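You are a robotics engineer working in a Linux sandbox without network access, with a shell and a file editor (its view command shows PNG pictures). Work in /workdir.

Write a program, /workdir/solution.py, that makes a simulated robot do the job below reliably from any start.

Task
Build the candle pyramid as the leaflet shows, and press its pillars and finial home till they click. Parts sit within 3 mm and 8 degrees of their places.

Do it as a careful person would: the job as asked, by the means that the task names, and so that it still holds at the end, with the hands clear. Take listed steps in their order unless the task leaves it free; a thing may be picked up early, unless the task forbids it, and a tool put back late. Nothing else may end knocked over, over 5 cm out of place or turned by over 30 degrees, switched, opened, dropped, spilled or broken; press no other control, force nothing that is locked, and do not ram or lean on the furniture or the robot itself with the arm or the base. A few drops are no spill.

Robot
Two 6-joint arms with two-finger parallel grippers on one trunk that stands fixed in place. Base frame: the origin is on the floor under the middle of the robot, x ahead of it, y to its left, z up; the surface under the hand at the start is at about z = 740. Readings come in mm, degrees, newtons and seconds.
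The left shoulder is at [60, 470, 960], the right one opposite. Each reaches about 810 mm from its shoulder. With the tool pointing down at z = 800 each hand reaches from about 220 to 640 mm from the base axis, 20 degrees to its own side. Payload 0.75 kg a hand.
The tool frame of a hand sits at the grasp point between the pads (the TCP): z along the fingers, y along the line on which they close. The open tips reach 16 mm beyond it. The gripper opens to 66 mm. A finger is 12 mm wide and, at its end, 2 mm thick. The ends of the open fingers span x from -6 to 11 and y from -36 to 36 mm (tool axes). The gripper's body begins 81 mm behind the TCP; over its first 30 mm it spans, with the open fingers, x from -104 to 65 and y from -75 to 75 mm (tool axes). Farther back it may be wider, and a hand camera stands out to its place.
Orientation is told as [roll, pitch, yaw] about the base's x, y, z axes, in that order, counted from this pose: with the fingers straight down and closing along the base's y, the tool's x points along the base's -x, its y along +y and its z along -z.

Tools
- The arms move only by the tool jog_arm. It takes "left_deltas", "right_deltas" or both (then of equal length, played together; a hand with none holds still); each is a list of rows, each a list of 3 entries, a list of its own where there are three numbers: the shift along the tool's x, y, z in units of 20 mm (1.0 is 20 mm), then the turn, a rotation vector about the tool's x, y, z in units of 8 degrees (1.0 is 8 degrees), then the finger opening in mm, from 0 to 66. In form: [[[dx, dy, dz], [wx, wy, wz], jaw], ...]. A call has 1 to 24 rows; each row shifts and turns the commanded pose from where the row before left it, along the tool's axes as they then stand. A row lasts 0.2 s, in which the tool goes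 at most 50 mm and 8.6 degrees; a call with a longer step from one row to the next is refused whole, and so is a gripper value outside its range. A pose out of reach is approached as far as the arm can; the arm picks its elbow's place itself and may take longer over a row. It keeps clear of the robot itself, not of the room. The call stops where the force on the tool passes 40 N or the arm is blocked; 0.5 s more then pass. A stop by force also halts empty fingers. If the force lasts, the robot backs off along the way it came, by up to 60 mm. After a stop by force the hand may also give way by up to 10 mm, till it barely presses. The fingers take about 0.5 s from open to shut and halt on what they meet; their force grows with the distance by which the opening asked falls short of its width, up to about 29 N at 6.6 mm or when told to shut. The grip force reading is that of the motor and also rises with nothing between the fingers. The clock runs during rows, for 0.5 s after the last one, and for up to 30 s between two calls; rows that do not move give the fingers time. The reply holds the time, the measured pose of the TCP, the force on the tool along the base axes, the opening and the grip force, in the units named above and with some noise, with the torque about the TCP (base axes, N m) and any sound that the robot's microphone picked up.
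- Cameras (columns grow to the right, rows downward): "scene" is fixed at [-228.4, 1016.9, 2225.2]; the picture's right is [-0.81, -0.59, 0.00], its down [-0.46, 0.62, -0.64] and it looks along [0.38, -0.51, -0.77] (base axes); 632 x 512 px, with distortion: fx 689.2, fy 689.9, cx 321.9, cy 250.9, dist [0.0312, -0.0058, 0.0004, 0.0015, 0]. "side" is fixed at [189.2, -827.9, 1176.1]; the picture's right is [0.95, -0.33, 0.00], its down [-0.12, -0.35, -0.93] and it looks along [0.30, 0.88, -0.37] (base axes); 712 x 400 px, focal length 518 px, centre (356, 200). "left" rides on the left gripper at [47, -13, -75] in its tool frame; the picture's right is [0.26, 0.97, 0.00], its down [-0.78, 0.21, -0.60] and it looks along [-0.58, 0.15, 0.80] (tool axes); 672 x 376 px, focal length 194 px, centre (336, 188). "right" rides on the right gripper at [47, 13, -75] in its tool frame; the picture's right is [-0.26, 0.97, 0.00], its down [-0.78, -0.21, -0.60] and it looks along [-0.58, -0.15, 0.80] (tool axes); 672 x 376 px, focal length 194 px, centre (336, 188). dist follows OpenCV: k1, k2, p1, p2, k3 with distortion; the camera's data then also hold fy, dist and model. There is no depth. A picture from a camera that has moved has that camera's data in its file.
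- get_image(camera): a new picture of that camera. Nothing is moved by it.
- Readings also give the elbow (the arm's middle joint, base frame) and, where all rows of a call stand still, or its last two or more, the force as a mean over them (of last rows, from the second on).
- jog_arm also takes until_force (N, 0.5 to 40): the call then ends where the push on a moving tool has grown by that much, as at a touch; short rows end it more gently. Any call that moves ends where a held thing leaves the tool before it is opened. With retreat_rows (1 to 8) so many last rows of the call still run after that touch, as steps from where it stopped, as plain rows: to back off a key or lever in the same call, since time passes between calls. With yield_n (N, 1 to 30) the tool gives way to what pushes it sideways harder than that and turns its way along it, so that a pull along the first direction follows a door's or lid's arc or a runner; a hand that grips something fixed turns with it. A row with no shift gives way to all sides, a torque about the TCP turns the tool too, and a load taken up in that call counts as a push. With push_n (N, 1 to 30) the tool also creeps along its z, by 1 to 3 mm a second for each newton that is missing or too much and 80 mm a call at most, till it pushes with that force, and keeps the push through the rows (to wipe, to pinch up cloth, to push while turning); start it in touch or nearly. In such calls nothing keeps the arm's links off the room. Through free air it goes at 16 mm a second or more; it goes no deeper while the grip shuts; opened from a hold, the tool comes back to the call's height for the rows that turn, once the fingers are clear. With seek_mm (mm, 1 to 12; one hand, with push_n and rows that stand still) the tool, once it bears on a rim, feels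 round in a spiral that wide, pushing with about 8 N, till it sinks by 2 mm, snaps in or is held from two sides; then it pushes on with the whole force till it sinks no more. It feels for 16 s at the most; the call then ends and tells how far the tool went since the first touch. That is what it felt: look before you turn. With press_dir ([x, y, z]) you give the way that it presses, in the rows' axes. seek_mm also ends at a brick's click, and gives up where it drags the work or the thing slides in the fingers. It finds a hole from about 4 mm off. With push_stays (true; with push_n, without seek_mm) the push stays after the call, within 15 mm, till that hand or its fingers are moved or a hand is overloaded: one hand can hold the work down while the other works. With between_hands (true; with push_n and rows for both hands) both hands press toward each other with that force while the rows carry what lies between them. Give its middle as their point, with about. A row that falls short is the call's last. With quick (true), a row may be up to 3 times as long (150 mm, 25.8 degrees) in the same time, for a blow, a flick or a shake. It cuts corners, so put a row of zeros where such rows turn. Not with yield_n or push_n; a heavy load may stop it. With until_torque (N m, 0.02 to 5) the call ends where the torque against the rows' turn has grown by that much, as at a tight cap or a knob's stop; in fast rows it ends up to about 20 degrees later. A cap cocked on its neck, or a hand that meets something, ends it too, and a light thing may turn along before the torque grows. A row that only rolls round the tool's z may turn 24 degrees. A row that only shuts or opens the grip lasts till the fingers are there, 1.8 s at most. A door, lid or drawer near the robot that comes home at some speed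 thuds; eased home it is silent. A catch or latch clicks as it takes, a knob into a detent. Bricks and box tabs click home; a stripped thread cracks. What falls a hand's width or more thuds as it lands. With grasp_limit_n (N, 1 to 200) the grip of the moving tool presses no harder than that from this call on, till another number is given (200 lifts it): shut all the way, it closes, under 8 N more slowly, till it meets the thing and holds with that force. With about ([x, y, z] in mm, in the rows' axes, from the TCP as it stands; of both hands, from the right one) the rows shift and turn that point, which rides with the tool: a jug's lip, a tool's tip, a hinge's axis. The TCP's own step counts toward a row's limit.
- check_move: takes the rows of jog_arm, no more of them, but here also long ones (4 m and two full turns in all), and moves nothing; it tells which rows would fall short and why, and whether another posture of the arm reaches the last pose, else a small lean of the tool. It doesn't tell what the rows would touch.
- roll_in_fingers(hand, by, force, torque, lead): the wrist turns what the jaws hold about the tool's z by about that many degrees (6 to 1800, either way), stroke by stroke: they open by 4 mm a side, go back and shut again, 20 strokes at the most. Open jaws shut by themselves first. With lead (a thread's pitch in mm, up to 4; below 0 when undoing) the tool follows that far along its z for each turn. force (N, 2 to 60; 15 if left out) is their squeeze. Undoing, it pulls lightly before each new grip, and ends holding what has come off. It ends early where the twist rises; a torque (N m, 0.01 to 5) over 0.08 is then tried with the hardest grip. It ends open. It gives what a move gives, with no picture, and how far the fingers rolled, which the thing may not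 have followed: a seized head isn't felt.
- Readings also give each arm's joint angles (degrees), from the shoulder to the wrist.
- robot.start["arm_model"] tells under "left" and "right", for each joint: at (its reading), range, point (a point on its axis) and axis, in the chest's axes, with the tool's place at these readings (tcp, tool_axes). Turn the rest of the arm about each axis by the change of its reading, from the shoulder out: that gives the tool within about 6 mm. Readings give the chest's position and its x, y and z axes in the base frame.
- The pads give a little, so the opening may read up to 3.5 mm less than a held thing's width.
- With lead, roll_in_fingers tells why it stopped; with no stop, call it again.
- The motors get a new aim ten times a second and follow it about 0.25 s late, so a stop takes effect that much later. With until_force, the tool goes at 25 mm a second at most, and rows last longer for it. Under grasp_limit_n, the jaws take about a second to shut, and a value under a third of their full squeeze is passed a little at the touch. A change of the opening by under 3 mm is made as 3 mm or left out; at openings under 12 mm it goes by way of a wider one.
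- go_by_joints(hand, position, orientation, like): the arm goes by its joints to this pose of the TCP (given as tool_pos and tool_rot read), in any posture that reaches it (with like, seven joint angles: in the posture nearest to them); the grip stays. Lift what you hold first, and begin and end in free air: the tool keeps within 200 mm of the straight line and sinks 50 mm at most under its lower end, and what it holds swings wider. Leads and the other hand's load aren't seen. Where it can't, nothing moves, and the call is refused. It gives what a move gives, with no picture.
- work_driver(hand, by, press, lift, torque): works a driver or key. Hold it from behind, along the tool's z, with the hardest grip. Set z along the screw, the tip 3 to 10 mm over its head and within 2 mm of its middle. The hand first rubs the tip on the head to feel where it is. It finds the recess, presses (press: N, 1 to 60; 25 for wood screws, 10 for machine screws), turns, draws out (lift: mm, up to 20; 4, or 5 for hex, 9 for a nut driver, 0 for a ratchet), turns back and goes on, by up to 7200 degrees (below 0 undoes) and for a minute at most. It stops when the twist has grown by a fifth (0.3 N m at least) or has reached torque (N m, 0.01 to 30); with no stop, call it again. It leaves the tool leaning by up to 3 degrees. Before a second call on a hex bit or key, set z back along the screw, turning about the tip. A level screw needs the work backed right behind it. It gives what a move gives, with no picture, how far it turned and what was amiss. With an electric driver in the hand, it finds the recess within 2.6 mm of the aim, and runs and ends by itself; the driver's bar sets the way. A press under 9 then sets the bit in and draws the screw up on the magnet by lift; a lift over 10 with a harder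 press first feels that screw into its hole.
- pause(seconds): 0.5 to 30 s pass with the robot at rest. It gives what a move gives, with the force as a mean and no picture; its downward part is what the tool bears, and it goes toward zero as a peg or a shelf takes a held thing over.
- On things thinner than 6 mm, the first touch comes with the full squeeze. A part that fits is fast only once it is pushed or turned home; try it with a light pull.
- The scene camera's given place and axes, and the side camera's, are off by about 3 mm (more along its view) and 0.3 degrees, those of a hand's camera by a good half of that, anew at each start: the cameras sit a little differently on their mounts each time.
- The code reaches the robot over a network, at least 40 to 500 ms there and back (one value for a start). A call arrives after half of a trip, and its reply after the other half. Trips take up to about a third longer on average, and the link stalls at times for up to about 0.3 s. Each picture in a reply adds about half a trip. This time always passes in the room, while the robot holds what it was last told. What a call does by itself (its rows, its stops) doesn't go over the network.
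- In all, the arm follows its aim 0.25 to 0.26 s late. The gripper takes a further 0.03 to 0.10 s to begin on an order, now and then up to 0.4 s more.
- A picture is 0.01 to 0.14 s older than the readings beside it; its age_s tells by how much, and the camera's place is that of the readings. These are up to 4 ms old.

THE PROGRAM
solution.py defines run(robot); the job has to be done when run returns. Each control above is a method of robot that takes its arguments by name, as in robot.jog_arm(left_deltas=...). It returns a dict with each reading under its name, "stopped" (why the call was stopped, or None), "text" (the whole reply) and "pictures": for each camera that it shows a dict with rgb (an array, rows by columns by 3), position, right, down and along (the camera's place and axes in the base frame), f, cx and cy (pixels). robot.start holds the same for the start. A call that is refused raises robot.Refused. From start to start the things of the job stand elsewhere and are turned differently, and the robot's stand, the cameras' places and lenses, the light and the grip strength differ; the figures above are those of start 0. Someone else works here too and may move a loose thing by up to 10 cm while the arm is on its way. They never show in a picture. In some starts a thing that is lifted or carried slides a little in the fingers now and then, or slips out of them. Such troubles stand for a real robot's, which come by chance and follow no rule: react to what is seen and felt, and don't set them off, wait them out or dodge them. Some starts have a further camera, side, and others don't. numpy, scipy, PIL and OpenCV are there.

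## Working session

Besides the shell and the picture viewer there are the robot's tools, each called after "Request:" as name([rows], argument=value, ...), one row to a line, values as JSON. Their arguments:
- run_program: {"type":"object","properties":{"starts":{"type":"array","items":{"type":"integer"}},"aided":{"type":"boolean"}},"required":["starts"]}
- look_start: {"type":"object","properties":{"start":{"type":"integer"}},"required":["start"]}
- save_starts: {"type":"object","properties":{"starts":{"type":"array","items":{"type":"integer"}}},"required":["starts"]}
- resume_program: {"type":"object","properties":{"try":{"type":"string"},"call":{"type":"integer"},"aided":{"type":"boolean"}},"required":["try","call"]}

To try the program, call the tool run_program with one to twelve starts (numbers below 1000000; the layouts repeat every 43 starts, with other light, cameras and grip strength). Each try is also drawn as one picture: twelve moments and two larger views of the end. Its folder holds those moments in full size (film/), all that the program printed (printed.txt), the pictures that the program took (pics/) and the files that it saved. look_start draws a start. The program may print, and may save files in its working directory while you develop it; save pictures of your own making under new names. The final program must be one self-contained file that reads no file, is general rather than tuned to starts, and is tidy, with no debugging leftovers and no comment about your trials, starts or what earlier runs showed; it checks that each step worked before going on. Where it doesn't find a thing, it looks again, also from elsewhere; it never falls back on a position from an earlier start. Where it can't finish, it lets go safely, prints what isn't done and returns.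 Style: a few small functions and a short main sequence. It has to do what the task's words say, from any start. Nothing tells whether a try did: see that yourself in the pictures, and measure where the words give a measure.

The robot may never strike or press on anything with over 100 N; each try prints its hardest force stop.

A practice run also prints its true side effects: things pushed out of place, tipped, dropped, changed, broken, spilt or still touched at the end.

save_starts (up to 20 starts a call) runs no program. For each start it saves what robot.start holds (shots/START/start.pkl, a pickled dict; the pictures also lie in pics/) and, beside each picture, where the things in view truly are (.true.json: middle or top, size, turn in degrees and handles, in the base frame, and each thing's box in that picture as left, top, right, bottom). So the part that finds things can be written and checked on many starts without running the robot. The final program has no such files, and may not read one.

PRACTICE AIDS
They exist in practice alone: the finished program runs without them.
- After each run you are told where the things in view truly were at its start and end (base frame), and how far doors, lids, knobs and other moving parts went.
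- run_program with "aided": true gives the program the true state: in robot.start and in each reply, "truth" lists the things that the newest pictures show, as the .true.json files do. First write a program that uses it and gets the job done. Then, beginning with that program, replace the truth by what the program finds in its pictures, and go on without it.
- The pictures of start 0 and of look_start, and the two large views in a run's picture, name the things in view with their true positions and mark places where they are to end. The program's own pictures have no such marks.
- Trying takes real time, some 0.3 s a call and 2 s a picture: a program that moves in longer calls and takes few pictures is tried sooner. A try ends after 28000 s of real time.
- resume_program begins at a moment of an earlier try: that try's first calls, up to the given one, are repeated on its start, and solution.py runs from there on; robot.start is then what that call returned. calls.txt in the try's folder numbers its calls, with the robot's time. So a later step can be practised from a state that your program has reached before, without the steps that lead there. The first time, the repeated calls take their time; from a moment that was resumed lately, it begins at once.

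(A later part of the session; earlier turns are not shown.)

```bash
cd /workdir; cat src/p7_plan.py
```

```text
# ---------------------------------------------------------------- planning grasps and paths

PLATFORM_EDGE, PLATFORM_TOP = 180.0, 840.0
FULL_TURN = range(0, 360, 15)
CLEAR_ENOUGH, BRUSH, HANDS_APART = 12.0, 1.5, 6.0
YOKE_LEVEL = 870.0


@functools.cache
def hand_shape(opening):
    return Shape(SOLIDS["palm"] + copies(SOLIDS["finger"], [shift(0, opening / 2)])
                 + copies(SOLIDS["other finger"], [shift(0, -opening / 2)]))


def coarse_skin(shape):
    return shape.skin(2.5 + 2.5 * (shape.radius // 100))[0]


class Obstacles:
    """The table, the robot's platform and the surfaces of some bodies. What things lie on may be brushed."""

    def __init__(self, bodies):
        skins = [apply(body.T, coarse_skin(body.shape)) - UP * BRUSH * (body.kind in SUPPORTS) for body in bodies]
        self.points = np.vstack([np.zeros((0, 3)), *skins]).T.astype(np.float32, order="C")
        self.supports = [Body(body.kind, body.T) for body in bodies if body.kind in SUPPORTS]

    def distance(self, shape, T):
        """How far a shape at this pose is from the bodies, up to a limit."""
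        local = (T[:3, :3].T.astype(np.float32) @ self.points).T - (T[:3, 3] @ T[:3, :3]).astype(np.float32)
        return shape.gaps(local, 22).min(initial=22)

    def clearance(self, shape, T):
        """How far a shape at this pose is from everything, up to a limit."""
        corners = apply(T, shape.vertices)
        floor = (corners[:, 2] - floor_heights(self.supports, corners[:, :2])).min() + BRUSH
        platform = np.maximum(corners[:, 0] - PLATFORM_EDGE, corners[:, 2] - PLATFORM_TOP).min()
        return min(self.distance(shape, T), floor, platform - 10)


def strain(q):
    """The cost of postures: it grows toward the ends of the joints' ranges and is infinite beyond them."""
    room = np.minimum(q - JOINT_LOW, JOINT_HIGH - q)
    upper, fore = np.radians(q[..., 1]), np.radians(q[..., 1] + q[..., 2])
    reach = UPPER_ARM[0] * np.cos(upper) + UPPER_ARM[2] * np.sin(upper) + FOREARM * np.sin(fore)
    cost = (np.maximum(1 - room / [10, 13, 30, 40, 22, 40], 0) ** 2).sum(-1) * 2 + np.maximum(220 - reach, 0) / 20
    cost += (q[..., 3] / 150) ** 2 + (q[..., 5] / 200) ** 2
    return np.where((room > 0).all(-1) & (reach > 150), cost, np.inf)


def tightness(clearance):
    """The cost of passing things this closely."""
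    return np.inf if clearance < 0.8 else 6 / clearance - 0.5 if clearance < CLEAR_ENOUGH else 0.0


def cheapest(costs, extra, tries):
    """A low cost and its index. The slow extra cost is worked out for the likeliest options only."""
    best = (np.inf, None)
    for tried, k in enumerate(np.argsort(costs)):
        if not costs[k] < best[0] - 0.2 or (tried >= tries and best[1] is not None):
            break
        best = min(best, (costs[k] + extra(k), k), key=lambda option: option[0])
    return best


class Grip:
    """A way to take a part, with the tool's pose in the part's frame as it closes in (T) and once it holds.

    The two differ where the fingers come in rolled against a flat part and turn it as they shut.
    A rough grip is only good for laying a part elsewhere.
    """

    def __init__(self, place, lean, width, cost=0.0, depth=7.0, roll=0, rough=False, spare=14):
        self.pads = shift(3.5, 0, depth)
        self.T, self.held = (place @ turn("x", angle) @ turn("y", 180 - lean) @ inverse(self.pads) for angle in (roll, 0))
        self.width, self.cost, self.rough = width, cost, rough
        self.play, self.square = 3 if rough else 1 + abs(roll) / 14, not roll
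        self.opening = min(round(width + spare), 66)

    def but(self, **changes):
        grip = copy.copy(self)
        vars(grip).update(changes)
        return grip


def round_grips(*holds):
    """Grips from all leans at (height, width, cost) on a round part; the camera should see its foot."""
    return [Grip(shift(0, 0, z), lean, width, cost + abs(lean - 28) / 40, depth)
            for z, width, cost in holds for depth in (7, 12) for lean in range(-64, 69, 4)]


def side_grips(*holds):
    """Rough grips at (height, width) on a round part that lies on its side."""
    return [Grip(shift(0, 0, z), sign * lean, width, abs(lean - 90) / 40, 13, rough=True)
            for z, width in holds for sign in (1, -1) for lean in range(42, 139, 12)]


ROOT_GRIPS = [Grip(shift(x, 0, 12) @ turn("z", flip), lean, 5, cost + abs(lean - 26) / 25 + x / 20, 8, spare=10)
              for x in (6, 10) for flip, cost, leans in ((180, 0, range(14, 39, 4)), (0, 1.5, range(-6, 43, 6))) for lean in leans]
EDGE_GRIPS = [Grip(shift(x, y, z) @ turn("x", roll + side) @ turn("z", flip), lean, width,
                   abs(lean) / 60 + abs(roll) / 20 + abs(y) / 2 + width / 40, 14, rough=True)
              for x, z, width in ((15, 9.4, 19), (0, 1.9, 34)) for side, sign in ((90, -1), (-90, 1)) for y in (0, 1.5 * sign)
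              for flip in (0, 180) for lean in range(-54, 55, 9) for roll in (-26, -13, 0, 13, 26)]
TAB_GRIPS = [Grip(shift(0, y * side, -9) @ turn("x", -90 * side) @ turn("z", flip), lean, 10, 1 + abs(lean) / 60 + y / 2, 14,
                  rough=True, spare=10)
             for side in (1, -1) for y in (0, 1.5) for flip in (90, -90) for lean in range(-81, 82, 9)]
BLADE_GRIPS = [Grip(BLADE_PITCH @ shift(x, 6 * side) @ turn("x", -90 * side) @ turn("z", flip), lean, 1.6,
                    abs(lean - 10) / 60 + abs(roll) / 25, 10, roll, rough=True, spare=16)
               for x in (50, 66) for side in (1, -1) for flip in (0, 180) for lean in range(-48, 49, 12)
               for roll in (-22, -11, 0, 11, 22)]
END_GRIPS = [Grip(shift(9.5, 0.8, 13.8) @ turn("z", 90 * sign), sign * lean, 29, 2 + abs(lean - 39) / 20, 15.6, rough=True, spare=10)
             for sign in (1, -1) for lean in range(27, 52, 6)]
GRIPS = {
    "base": [Grip(shift(0, 0, 26) @ turn("z", yaw), lean, 21.4, abs(lean - 20) / 40, 11)
             for yaw in range(0, 180, 12) for lean in range(10, 46, 5)],
    "turntable": round_grips((35, 15.2, 0)),
    "fir": round_grips((34, 18.2, 0), (21, 22, 0.5)),
    "toadstool": round_grips((34, 24, 0.3), (22, 16, 0)),
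    "snowman": round_grips((20, 22, 0.2), (36, 16.5, 0.2)),
    "candle": round_grips((52, 13.8, 0), (40, 13.8, 0.3)),
    "pillar": round_grips((103, 15.2, 0)),
    "spindle": round_grips((130, 7.4, 0.3), (114, 14.4, 0)),
    "yoke": [Grip(shift(x, 0, 5.5), lean, 16, abs(lean - 20) / 40, 10) for x in (-22, 22) for lean in range(-44, 45, 4)],
    "hub": round_grips((11, 54.2, 0)),
    "vane": ROOT_GRIPS,
    "finial": round_grips((31, 15.6, 0), (17, 10.6, 0.3)),
}
ROUGH_GRIPS = {
    "fir": side_grips((14, 11), (34, 18.2)), "toadstool": side_grips((18, 16), (34, 24)),
    "snowman": side_grips((20, 22), (36, 16.5)), "candle": side_grips((20, 13.8), (45, 13.8)),
    "pillar": side_grips((45, 15), (75, 12)), "spindle": side_grips((80, 5.2), (114, 14.4)),
    "vane": EDGE_GRIPS + TAB_GRIPS + BLADE_GRIPS + END_GRIPS,
    "finial": side_grips((4, 14.6), (17, 10.6), (31, 15.6)),
}
PRESS_GRIPS = {
    "pillar": [Grip(shift(0, 0, 117.5 + abs(lean) / 12), lean, 7.8, abs(lean - 15) / 20, 15.5) for lean in range(-40, 41, 5)],
    "finial": [Grip(shift(0, 0, 41), lean, 7, abs(lean) / 10, 15.5) for lean in range(-20, 21, 5)],
}
TURNS = {"vane": [0], "yoke": [0, 180], "base": [0, 180]}
SYMMETRY = {kind: np.array([turn("z", yaw) for yaw in TURNS.get(kind, FULL_TURN)]) for kind in GRIPS}
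ENTRY = {"base": 0, "turntable": 13, "fir": 9, "toadstool": 9, "snowman": 9, "candle": 14, "pillar": 13, "yoke": 11.5,
         "spindle": 102, "hub": 16, "vane": 15, "finial": 9}
BACK_OFF, LIFT, HOVER = 35.0, 34.0, 20.0


def exits(T, lift=LIFT):
    """Where the tool stands before it closes in on a pose, and after it has lifted a part from there."""
    return T @ shift(0, 0, -BACK_OFF), shift(0, 0, lift) @ T


class Visits:
    """The cost for an arm of holding a part by a grip, for several poses of the part."""

    def __init__(self, arm, grip, part, poses, lift):
        self.grip, self.part, self.poses = grip, part, poses
        tools = poses @ grip.T
        self.strains = strain(arm.joints_for(np.array([tools, *exits(tools, lift)]))).max(0)

    def tightness(self, k, obstacles):
        """The cost of reaching the part in between other things, and of lifting it out."""
        T = self.poses[k] @ self.grip.T
        before, above = exits(T)
        opened, shut = hand_shape(self.grip.opening), hand_shape(round(self.grip.width))
        least = opened.gaps(apply(inverse(self.grip.T), coarse_skin(self.part.shape))).min() + 4
        for shape, stop in ((opened, T), (opened, T @ shift(0, 0, -BACK_OFF / 2)), (opened, before), (shut, above)):
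            if least > 0.8:
                least = min(least, obstacles.clearance(shape, stop))
        return tightness(least)

    def best(self, obstacles):
        """The lowest cost, and the part's pose for it."""
        cost, k = cheapest(self.strains, lambda k: self.tightness(k, obstacles), 6)
        return cost, None if k is None else self.poses[k]


def equal_poses(part, poses):
    """All poses in which a part would look the same as in these."""
    if part.kind not in TURNS:
        poses = [T @ turn("z", bearing(T[2])) for T in poses]
    return np.concatenate([T @ SYMMETRY[part.kind] for T in poses])


Plan = collections.namedtuple("Plan", "cost arm grip", defaults=(np.inf, None, None))


def plan_transfer(arms, part, seats, obstacles, grips=None):
    """The best arm and grip for taking a part to one of some seats. A part in a stand must be gripped squarely."""
    starts, ends, lift = equal_poses(part, [part.T]), equal_poses(part, seats), ENTRY[part.kind] + HOVER
    options = [(arm, grip, Visits(arm, grip, part, starts, LIFT), Visits(arm, grip.but(T=grip.held), part, ends, lift))
               for arm, grip in itertools.product(arms, grips or GRIPS[part.kind]) if grip.square or not part.parent]
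    least = [grip.cost + picks.strains.min() + places.strains.min() for _, grip, picks, places in options]
    taken = {}

    def extra(k):
        _, grip, picks, places = options[k]
        cost, taken[k] = picks.best(obstacles)
        return grip.cost + cost + places.best(obstacles)[0] - least[k] if np.isfinite(cost) else cost
    cost, k = cheapest(least, extra, 24)
    if k is None:
        return Plan()
    arm, grip = options[k][:2]
    spin = inverse(part.T) @ taken[k]
    return Plan(cost, arm, grip.but(T=spin @ grip.T, held=spin @ grip.held))


def hands_apart(hold, opening, grip):
    """How close a hand that takes a part by this grip comes to one that holds it at this pose in the part's frame."""
    points = apply(inverse(grip.T) @ hold, coarse_skin(hand_shape(opening)))
    return min(hand_shape(grip.opening).gaps(points + UP * way, 25).min() for way in (0, BACK_OFF / 2, BACK_OFF))


@functools.cache
def passing_grips():
    """The rough grips on a vane that leave its root free for the other hand."""
    return [grip for grip in DEV.get("passing") or TAB_GRIPS + BLADE_GRIPS
            if any(hands_apart(grip.held, grip.opening, other) > HANDS_APART for other in ROOT_GRIPS[::5])]


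def plan_onward(arm, part, seats, obstacles, extra=lambda grip: 0.0):
    """The best grip for an arm to bring a vane to one of some seats, wherever it gets the vane from."""
    visits = [Visits(arm, grip, part, np.array(seats), ENTRY["vane"] + HOVER) for grip in ROOT_GRIPS]
    cost, k = cheapest([v.grip.cost + v.strains.min() for v in visits],
                       lambda k: visits[k].best(obstacles)[0] - visits[k].strains.min() + extra(ROOT_GRIPS[k]), 8)
    return Plan() if k is None else Plan(cost, arm, ROOT_GRIPS[k])


def plan_meeting(giver, taker, grip, obstacles):
    """The pose of the giver's part at which the taker can best take it by this grip, or None."""
    part, turns = giver.held, [turn("z", roll) for roll in range(0, 360, 30)]
    spots = [shift(x, y, z) for x in (300, 380, 460) for y in range(-220, 221, 55) for z in (960, 1020)]
    leans = [tool_pose(0, 0, 0, heading, tilt) @ T for heading in FULL_TURN for tilt in (15, 35, 55, 70) for T in turns]
    poses = (np.array(spots)[:, None] @ np.array(leans)).reshape(-1, 4, 4) @ inverse(grip.T)
    hands = [(giver, poses @ inverse(part.local)), (taker, poses @ grip.T)]
    above = cKDTree(obstacles.points[:2, obstacles.points[2] > YOKE_LEVEL].T)
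    costs = np.array([2.0 * len(above.query_ball_point(T[:2, 3], 90)[:1]) for T in spots]).repeat(len(leans))
    for arm, tools in hands:
        costs += np.maximum(strain(arm.joints_for(tools)), strain(arm.joints_for(exits(tools)[0])))
        costs += 8 * np.maximum(tools[:, 2, 2] + 0.4, 0) + np.abs(tools[:, 2, 3] - 940) / 100

    def hindrance(k):
        shapes = [(part.shape, poses[k])] + [(hand_shape(20), tools[k]) for _, tools in hands]
        return 0.0 if all(obstacles.clearance(*placed) > 20 for placed in shapes) else np.inf
    cost, k = cheapest(costs, hindrance, 1)
    log("  meeting", round(cost, 2), *([poses[k][:3, 3].round()] + [(arm.joints_for(tools[k]).round(), tools[k][:3, 2]) for arm, tools in hands] if k is not None else []))  #dev
    return None if k is None else poses[k]


def raised(arm, q, height):
    """Joints for the tool's pose at q raised by this much, drawn toward the shoulder where it has to be."""
    T = shift(0, 0, height) @ arm.pose_at(q)
    inward = unit((arm.stand.T[:3, 3] - T[:3, 3]) * [1, 1, 0])
    options = [arm.joints_for(shift(*inward * way) @ T) for way in (0, 20, 40, 70, 100, -30)]
    return next((joints for joints in options if np.isfinite(strain(joints))), None)


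def hand_clearance(arm, T, obstacles):
    """How far a hand and its load would be from things, with the tool at this pose."""
    gap = obstacles.clearance(hand_shape(round(arm.width if arm.held else arm.opening)), T)
    return min(gap, obstacles.clearance(arm.held.shape, T @ arm.held.local)) if arm.held else gap


class Way:
    """The way of a hand and its load to a goal. It should keep 20 mm clear of things, less near its ends."""

    def __init__(self, arm, goal, obstacles):
        self.arm, self.goal, self.obstacles = arm, goal, obstacles
        self.ends = [(T[:3, 3], hand_clearance(arm, T, obstacles) - 2) for T in map(arm.pose_at, (arm.q, goal))]

    def slack(self, points):
        """By how much a joint path is clearer of things than it should be."""
        poses, slack = [self.arm.pose_at(q) for q in paced(points, 70, 4)], np.inf
        for k in sorted(range(len(poses)), key=lambda k: k % 4):
            needed = min(20, *(gap + 0.2 * np.linalg.norm(poses[k][:3, 3] - end) for end, gap in self.ends))
            slack = min(slack, hand_clearance(self.arm, poses[k], self.obstacles) - needed)
            if slack < -6:
                break
        return slack

    def over_the_top(self):
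        """Paths that rise, cross and come down again, the lowest first."""
        heights = (0, 30, 70, 120, 180, 250)
        starts, goals = ([raised(self.arm, q, height) if height else q for height in heights] for q in (self.arm.q, self.goal))
        for i, j in sorted(itertools.product(range(len(heights)), repeat=2), key=sum):
            if starts[i] is not None and goals[j] is not None:
                yield [starts[i]][:i] + [goals[j]][:j] + [self.goal]

    def detour(self, slack):
        """A path that is found by branching out at random from both ends, or None."""
        random, trees = np.random.default_rng(0), ([[self.arm.q]], [[self.goal]])
        for k in range(500):
            branch = trees[k % 2][random.integers(len(trees[k % 2]))]
            q = branch[-1] + random.normal(0, (10, 10, 14, 8, 12, 10)) * random.uniform(0.2, 1.2)
            near = min(np.linalg.norm(self.arm.pose_at(q)[:3, 3] - end) for end, _ in self.ends) < 200
            if near and np.isfinite(strain(q)) and self.slack([branch[-1], q]) >= slack:
                trees[k % 2].append(branch + [q])
                for other in sorted(trees[1 - k % 2], key=lambda other: np.linalg.norm(other[-1] - q) + 30 * len(other))[:2]:
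                    if self.slack([q, other[-1]]) >= slack:
                        return self.shortened(other + [q] + branch[::-1] if k % 2 else branch + [q] + other[::-1], slack)
        return None

    def shortened(self, points, slack):
        """The waypoints after the first that can't be left out."""
        k = next((k for k in range(len(points) - 1, 1, -1) if self.slack([points[0], points[k]]) >= slack), 1)
        return [points[k]] + (self.shortened(points[k:], slack) if k < len(points) - 1 else [])

    def path(self):
        """Joint waypoints to the goal, or None."""
        best = (-5.0, None)
        for path in self.over_the_top():
            best = max(best, (self.slack([self.arm.q, *path]), path), key=lambda option: option[0])
            if best[0] >= 0:
                return path
        return self.detour(0) or best[1] or self.detour(-5)
```

```bash
cd /workdir; cat src/p5_arm.py; cat /tmp/mock.py; cat /tmp/t19.py
```

```text
# ---------------------------------------------------------------- arms

SHOULDERS = {"left": (60, 470, 960), "right": (60, -470, 960)}
JOINT_LOW = np.array([-120, -95, 20, -168, 16, -168])
JOINT_HIGH = np.array([120, 68, 168, 168, 120, 168])
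JOINT_SLACK = np.array([5, 1.5, 6, 8, 8, 8])
JOINT_AXES = (2, 1, 1, 0, 1, 0)
UPPER_ARM, FOREARM, HAND = (60, 0, 300), 300, 199.7
STIFFNESS = np.array([43, 265, 227, 78, 37, 10.4])
ARM_MODEL_ERROR = (0.25, 0.25, 0.25, 0.07, 0.07, 0.07)
EMPTY = 1.5


class Trouble(Exception):
    """A step that didn't work out, with the thing that may be elsewhere than it was thought to be."""

    def __init__(self, text, suspect=None):
        super().__init__(text)
        self.suspect = suspect


def joint_frames(q):
    """The frames of the six joints and of the tool, seen from the shoulder."""
    links = (turn("z", q[0]), turn("y", q[1]), shift(*UPPER_ARM) @ turn("y", q[2] - 90),
             shift(FOREARM) @ turn("x", q[3]), turn("y", q[4]), turn("x", q[5]), shift(HAND) @ turn("y", 90))
    return list(itertools.accumulate(links, np.matmul))


def joint_jacobian(q):
    """The tool's step (mm and degrees) per degree of each joint."""
    *frames, tool = joint_frames(q)
    axes = np.array([F[:3, k] for F, k in zip(frames, JOINT_AXES)])
    levers = tool[:3, 3] - np.array(frames)[:, :3, 3]
    return np.c_[np.radians(np.cross(axes, levers)), axes].T


def joint_solution(T):
    """Joints for tool poses seen from the shoulder, with the wrist bent down (out of reach: a straight arm)."""
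    x, y, z = np.moveaxis(T[..., :3, 3] - HAND * T[..., :3, 2], -1, 0)
    upper, offset = math.hypot(*UPPER_ARM), math.atan2(UPPER_ARM[0], UPPER_ARM[2])
    waist, reach = np.arctan2(y, x), np.sqrt(x * x + y * y + z * z)
    lift = np.arccos(np.clip((upper ** 2 + reach ** 2 - FOREARM ** 2) / (2 * upper * reach), -1, 1))
    elbow = np.arccos(np.clip((reach ** 2 - upper ** 2 - FOREARM ** 2) / (2 * upper * FOREARM), -1, 1)) + offset
    shoulder = np.arctan2(np.hypot(x, y), z) - lift - offset
    slope = shoulder + elbow
    along = np.stack([np.cos(waist) * np.sin(slope), np.sin(waist) * np.sin(slope), np.cos(slope)], -1)
    across = np.stack([-np.sin(waist), np.cos(waist), 0 * waist], -1)
    M = np.stack([along, across, np.cross(along, across)], -2) @ T[..., :3, :3]
    wrist = [np.arctan2(M[..., 1, 2], -M[..., 2, 2]), np.arccos(np.clip(M[..., 0, 2], -1, 1)),
             np.arctan2(M[..., 0, 1], -M[..., 0, 0])]
    return np.degrees(np.stack([waist, shoulder, elbow, *wrist], -1))


def friction_band(q):
    """Middle and half width of the band by which the motors' aim leads the joints (degrees)."""
    _, _, elbow, wrist, pitch, _, tool = joint_frames(q)
    levers = np.array([elbow[:3, 3], wrist[:3, 3] - elbow[:3, 3], 80 * tool[:3, 2]])
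    loads = np.cross(UP, levers) / 100
    shoulder_load, elbow_load = np.array([[1, 0.8, 0.3], [0, 0.8, 0.3]]) @ loads @ elbow[:3, 1]
    middle = [0, -0.27 * shoulder_load, -0.15 * elbow_load, -0.6 * loads[2] @ wrist[:3, 0], 0, 0]
    return np.array(middle), np.array([0.11, 0.19 * max(shoulder_load, 1.5), 0.41, 0.08, 0.17, 0.04])


def rows_between(poses, opening):
    """The rows of jog_arm that lead through these tool poses."""
    steps = [step_between(np.eye(4), inverse(A) @ B) for A, B in zip(poses, poses[1:])]
    return [[(s[:3] / 20).tolist(), (s[3:] / 8).tolist(), float(opening)] for s in steps]


class Linkage(Node):
    """The six joints, whose unknowns are the offsets of their readings."""

    def __init__(self, parent):
        super().__init__(np.eye(4), parent)
        self.q, self.offsets = np.zeros(6), np.zeros(6)

    def spread(self):
        return self.parent.spread() @ joint_jacobian(self.q + self.offsets)

    def correct(self, step):
        self.offsets = self.offsets + step
        self.local = joint_frames(self.q + self.offsets)[-1]


class Arm:
    """An arm with its gripper and camera. Joint values are readings; poses are estimates of the true ones."""

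    def __init__(self, robot, side, belief):
        self.robot, self.side, self.belief = robot, side, belief
        self.stand = belief.reset(Node(shift(*SHOULDERS[side])), (5, 5, 5, 0.4, 0.4, 0.4))
        self.linkage = belief.reset(Linkage(self.stand), (0.7, 0.5, 0.5, 3, 3, 3))
        self.tool = belief.reset(Node(np.eye(4), self.linkage), ARM_MODEL_ERROR)
        self.mounts = [inverse(self.read_pose(robot.start)) @ camera_pose(robot.start["pictures"][side])]
        self.camera = belief.reset(Node(self.mounts[0], self.tool), (1.3, 1.3, 1.3, 0.2, 0.2, 0.2))
        self.fingers = [Body(kind, np.eye(4), self.tool) for kind in ("finger", "other finger")]
        self.palm = Body("palm", np.eye(4), self.tool)
        self.read(robot.start)
        self.opening, self.gain, self.trim = 66.0, 1.0, np.zeros((2, 6))
        self.work = self.held = self.grip = None
        self.slipped, self.setbacks = False, 0
        self.aim, self.astray = self.q + friction_band(self.q)[0], False

    @property
    def q(self):
        return self.linkage.q

    @property
    def empty(self):
        """Whether the shut fingers hold nothing. Their width doesn't tell that for a thin blade."""
        return self.width < EMPTY and (self.slipped or self.grip.width > 2 * EMPTY)

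    def read_pose(self, reply):
        spin = Rotation.from_euler("xyz", reply[self.side + "_tool_rot"], degrees=True).as_matrix()
        return pose(reply[self.side + "_tool_pos"], spin * [-1, 1, -1])

    def read(self, reply):
        self.width, self.force = reply[self.side + "_width"], np.array(reply[self.side + "_contact_force"])
        for finger, sign in zip(self.fingers, (1, -1)):
            finger.local = shift(0, sign * self.width / 2)
        self.reading = self.read_pose(reply)
        self.take_pose(self.reading)

    def take_pose(self, T):
        self.assume(joint_solution(inverse(shift(*SHOULDERS[self.side])) @ T))

    def assume(self, q):
        self.belief.fade(self.tool, math.exp(-(np.linalg.norm(q - self.q) + 1) / 25), ARM_MODEL_ERROR)
        self.linkage.q = q
        self.linkage.correct(np.zeros(6))

    def pose_at(self, q):
        return self.stand.T @ joint_frames(q + self.linkage.offsets)[-1] @ self.tool.local

    def joints_for(self, T):
        return joint_solution(inverse(self.stand.T) @ T @ inverse(self.tool.local)) - self.linkage.offsets

    def lead(self, q, heading):
        """By how much the aim has to lead joints that move in these directions (-1 to 1)."""
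        middle, half = friction_band(q)
        return middle + self.trim[0] + heading * (half + self.trim[1])

    def follow(self, path, speed=230.0, free=True):
        """Go through joint waypoints at about this speed (mm/s). Moves in free air improve the friction model."""
        if (np.minimum(path[-1] - JOINT_LOW, JOINT_HIGH - path[-1]) < -JOINT_SLACK).any():
            raise Trouble("out of reach")
        aims, points = [self.aim], [self.q, *path]
            heading = np.clip((b - a) / 0.05, -1, 1)
            aims += [a + self.lead(a, heading), b + self.lead(b, heading)]
        self.jog(paced(aims, speed))
        error = points[-1] - self.q
        dev_follow(self, error, heading, free)  #dev
        if free and (self.astray or np.abs(error).max() > 1.5):
            self.aim, self.astray = self.aim - 0.7 * error, False
        elif free:
            self.trim += np.clip(error, -0.4, 0.4) * [0.2 + 0 * heading, 0.06 * heading]

    def slide(self, T, speed=120.0, free=True):
        """Move the tool along a straight line."""
        step = step_between(self.tool.T, T)
        shares = np.linspace(0, 1, 2 + int(np.linalg.norm(step / (15, 15, 15, 6, 6, 6))))[1:]
        self.follow([self.joints_for(nudged(self.tool.T, share * step)) for share in shares], speed, free)

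    def push_down(self, forces, give):
        """Push straight down at the fingertips, ever harder, till there is a click or the tool sinks by too much."""
        start, drift = self.tool.T, np.zeros(6)
        for force in forces:
            sunk = start[2, 3] - self.tool.T[2, 3]
            if self.work.clicked or sunk > give:
                break
            q = self.joints_for(shift(0, 0, -sunk) @ start)
            drift += 0.6 * (q - self.q)
            levers = np.degrees(lever(12 * start[:3, 2]) @ joint_jacobian(q + self.linkage.offsets))[2] / 1000
            bend = np.degrees(-force * levers / STIFFNESS)
            aims = paced([self.aim, q + drift + bend + self.lead(q, np.tanh(3 * bend))], 70)
            self.jog(aims + aims[-1:] * 2)
            log("  push", force, "bend", bend, "force", self.force, "moved", step_between(start, self.tool.T), "dq", self.q - q, self.width)  #dev
        self.follow([self.q], 90, free=False)

    def jog(self, aims):
        """Send the motors through these aims, one row each."""
        for k in range(0, len(aims), 24):
            poses = [joint_frames(q)[-1] for q in [self.aim, *aims[k:k + 24]]]
            try:
                reply = self.robot.jog_arm(**{self.side + "_deltas": rows_between(poses, self.opening)})
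            except self.robot.Refused as refusal:
                raise Trouble(str(refusal)) from refusal
            self.aim = aims[k:k + 24][-1]
            if self.work and re.search("heard:.*(snap|click)", reply["text"]):
                self.work.clicked = True
            self.read(reply)
            if reply["stopped"] or "out of reach" in reply["text"]:
                middle, half = friction_band(self.q)
                self.aim, self.astray = self.q + np.clip(0, middle - half, middle + half), True
                self.slipped |= "left the tool" in reply["text"]
                raise Trouble(reply["stopped"] or "out of reach")

    def set_opening(self, opening):
        self.opening = opening
        self.jog([self.aim] * 2)

    def picture(self):
        picture = self.robot.get_image(camera=self.side)["pictures"][self.side]
        self.mounts.append(inverse(self.reading) @ camera_pose(picture))
        mount = nudged(self.mounts[0], np.mean([step_between(self.mounts[0], M) for M in self.mounts], 0))
        self.take_pose(camera_pose(picture) @ inverse(mount))
        return picture

    def view(self, picture, q):
        """The view of a picture that was taken at these joints."""
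        view = View(picture, self.gain)
        view.arm, view.q = self, q
        return self.place(view)

    def place(self, view):
        """Give a view the pose that is now believed for it, with the fingers and what they hold."""
        now = self.tool.T
        then = self.pose_at(view.q) @ inverse(now)
        view.T = then @ self.camera.T
        view.hand = [Body(body.kind, then @ body.T) for body in self.fingers + [self.held] if body]
        return view


def paced(points, speed, swing=7.8):
    """Joint values, one per row, along straight joint paths through the points, with a soft start and end."""
    dense = np.vstack([points[0]] + [np.linspace(a, b, 2 + int(np.abs(b - a).max() / 6))[1:]
                                     for a, b in zip(points, points[1:])])
    poses = [joint_frames(q)[-1] for q in dense]
    steps = np.array([step_between(A, B) for A, B in zip(poses, poses[1:])])
    effort = np.max([np.linalg.norm(steps[:, :3], axis=1) / (0.2 * speed), np.linalg.norm(steps[:, 3:], axis=1) / swing,
                     np.abs(np.diff(dense, axis=0)).max(1) / 12], 0)
    ends = np.r_[0, np.cumsum(effort + 1e-6)]
    count = math.ceil(ends[-1] + 1)
    shares = np.r_[0.5, np.ones(count - 2), 0.5]
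    at = np.cumsum(shares) / shares.sum() * ends[-1]
    return list(np.array([np.interp(at, ends, column) for column in dense.T]).T)


from t14 import *
class Mock:
    """kinematic robot: follows its command exactly"""
    def __init__(s,shop):
        s.shop=shop;s.cmd={a.side:joint_frames(a.aim)[-1] for a in shop.arms};s.t=0;s.calls=0;s.pushing=False;s.head=0
    def jog_arm(s,**k):
        a=[a for a in s.shop.arms if a.side+'_deltas' in k][0];h=a.side
        q=a.q
        for d,w,o in k[h+'_deltas']:
            assert np.linalg.norm(d)<=2.5 and np.linalg.norm(w)*8<=8.6,(d,w)
            s.cmd[h]=s.cmd[h]@nudged(np.eye(4),np.r_[np.array(d)*20,np.array(w)*8]);s.t+=.2
            u=joint_solution(s.cmd[h]);mid,half=friction_band(u-friction_band(u)[0]);q=np.clip(q,u-mid-half,u-mid+half)
        s.t+=.8;s.calls+=1
        if s.pushing: q=a.q
        T=shift(*SHOULDERS[h])@joint_frames(q)[-1]
        return {h+'_tool_pos':T[:3,3],h+'_tool_rot':Rotation.from_matrix(T[:3,:3]*[-1,1,-1]).as_euler('xyz',degrees=True),h+'_width':o if o else a.grip.width-1,h+'_contact_force':[0,0,0],'stopped':None,'text':'heard: snap' if s.pushing else ''}
    Refused=KeyboardInterrupt
class SC(dict):
    def get(s,k,d=None): return (100,.6)
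class V: scores=SC()
def mockshop(s):
    shop=pickle.load(open(f'/tmp/shop{s}.pkl','rb'));M=Mock(shop)
    for a in shop.arms:
        a.robot=M;a.astray=False;a.work=None;a.slipped=False;a.setbacks=0;a.palm=Body('palm',np.eye(4),a.tool);a.assume(a.joints_for(own_side(a,*SURVEY[-1])));a.trim*=0;a.aim=a.q+a.lead(a.q,0);M.cmd[a.side]=joint_frames(a.aim)[-1]
    def look(arm): M.t+=.7;return V()
    shop.look=look
    for b in shop.things+[f for a in shop.arms for f in a.fingers]: b.shape=SHAPES[b.kind]
    for b in shop.all('vane'): b.local=b.local@shift(1,0,-.9)
    return shop,M
_push=Arm.push_down
def pd(a,*x): a.robot.pushing=True;_push(a,*x);a.robot.pushing=False
Arm.push_down=pd
_lg=lib.let_go
def lg2(shop,arm):
    part=arm.held;r=_lg(shop,arm)
    if part.parent is None and part.kind!='base': part.local=shift(0,0,3)@part.local
    return r
lib.G['let_go']=lg2
V.scores=SC();Workshop.turn_round=lambda *a:False
Workshop.follow_spin=lambda *a:None
Workshop.look_again=lambda *a:None
def scatter(shop,seed,n):
    """new random poses for the finial, hub and n loose vanes"""
    rng=np.random.default_rng(seed);board=shop.one('left board');V_=shop.all('vane')
    for v,st in zip(V_,VANE_STANDS): shop.settle(v,board,board.T@st,(1,.5,.3,2,2,2))
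    loose=[V_[i] for i in rng.choice(6,n,replace=False)]+[shop.one('finial')]
    for b in loose: shop.lose(b)
    for b in loose:
        ob=Obstacles([x for x in shop.bodies if x.kind!='left board'])
        while 1:
            P=[T for T in resting_poses(b.kind) if T[2,2]<.9];xy=apply(board.T,[rng.uniform(-215,90),rng.uniform(-130,150),0])[:2]
            T=shift(*xy,floor_heights(shop.bodies,xy[None])[0])@P[rng.integers(len(P))]
            if ob.distance(b.shape,T)>3 and shop.on_table(xy[None],25)[0] and Obstacles([board]).distance(b.shape,shift(0,0,1)@T)>0: break
        shop.settle(b,None,T,(1,1,1,2,2,2))
if __name__=='__main__':
    keep=sys.argv[2].split(',')
    def lg(*a):
        if a[0].strip() in keep: print('%.1f'%(time.time()-t0),*a)
    lib.G['log']=lg
    for s in eval(sys.argv[1]):
        shop,M=mockshop(s%100)
        if s>=100: scatter(shop,s,s//100%5)
        t0=time.time();r=build(shop);print('==',s,r,'cpu %.0f sim %.0f calls %d'%(time.time()-t0,M.t,M.calls),shop.one('base').T[:2,3],flush=True)
from mock import *
keep=sys.argv[2].split(',')
def lg(*a):
    if a[0].strip() in keep: print('%.1f'%(time.time()-t0),*a)
lib.G["log"]=lg;lib.G["TRIES"]=4
for s in eval(sys.argv[1]):
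    shop,M=mockshop(s%100)
    if s>=100: scatter(shop,s,s//100%5)
    t0=time.time();r=build(shop);print('==',s,r,'cpu %.0f sim %.0f calls %d'%(time.time()-t0,M.t,M.calls),shop.one('base').T[:2,3],flush=True)
```

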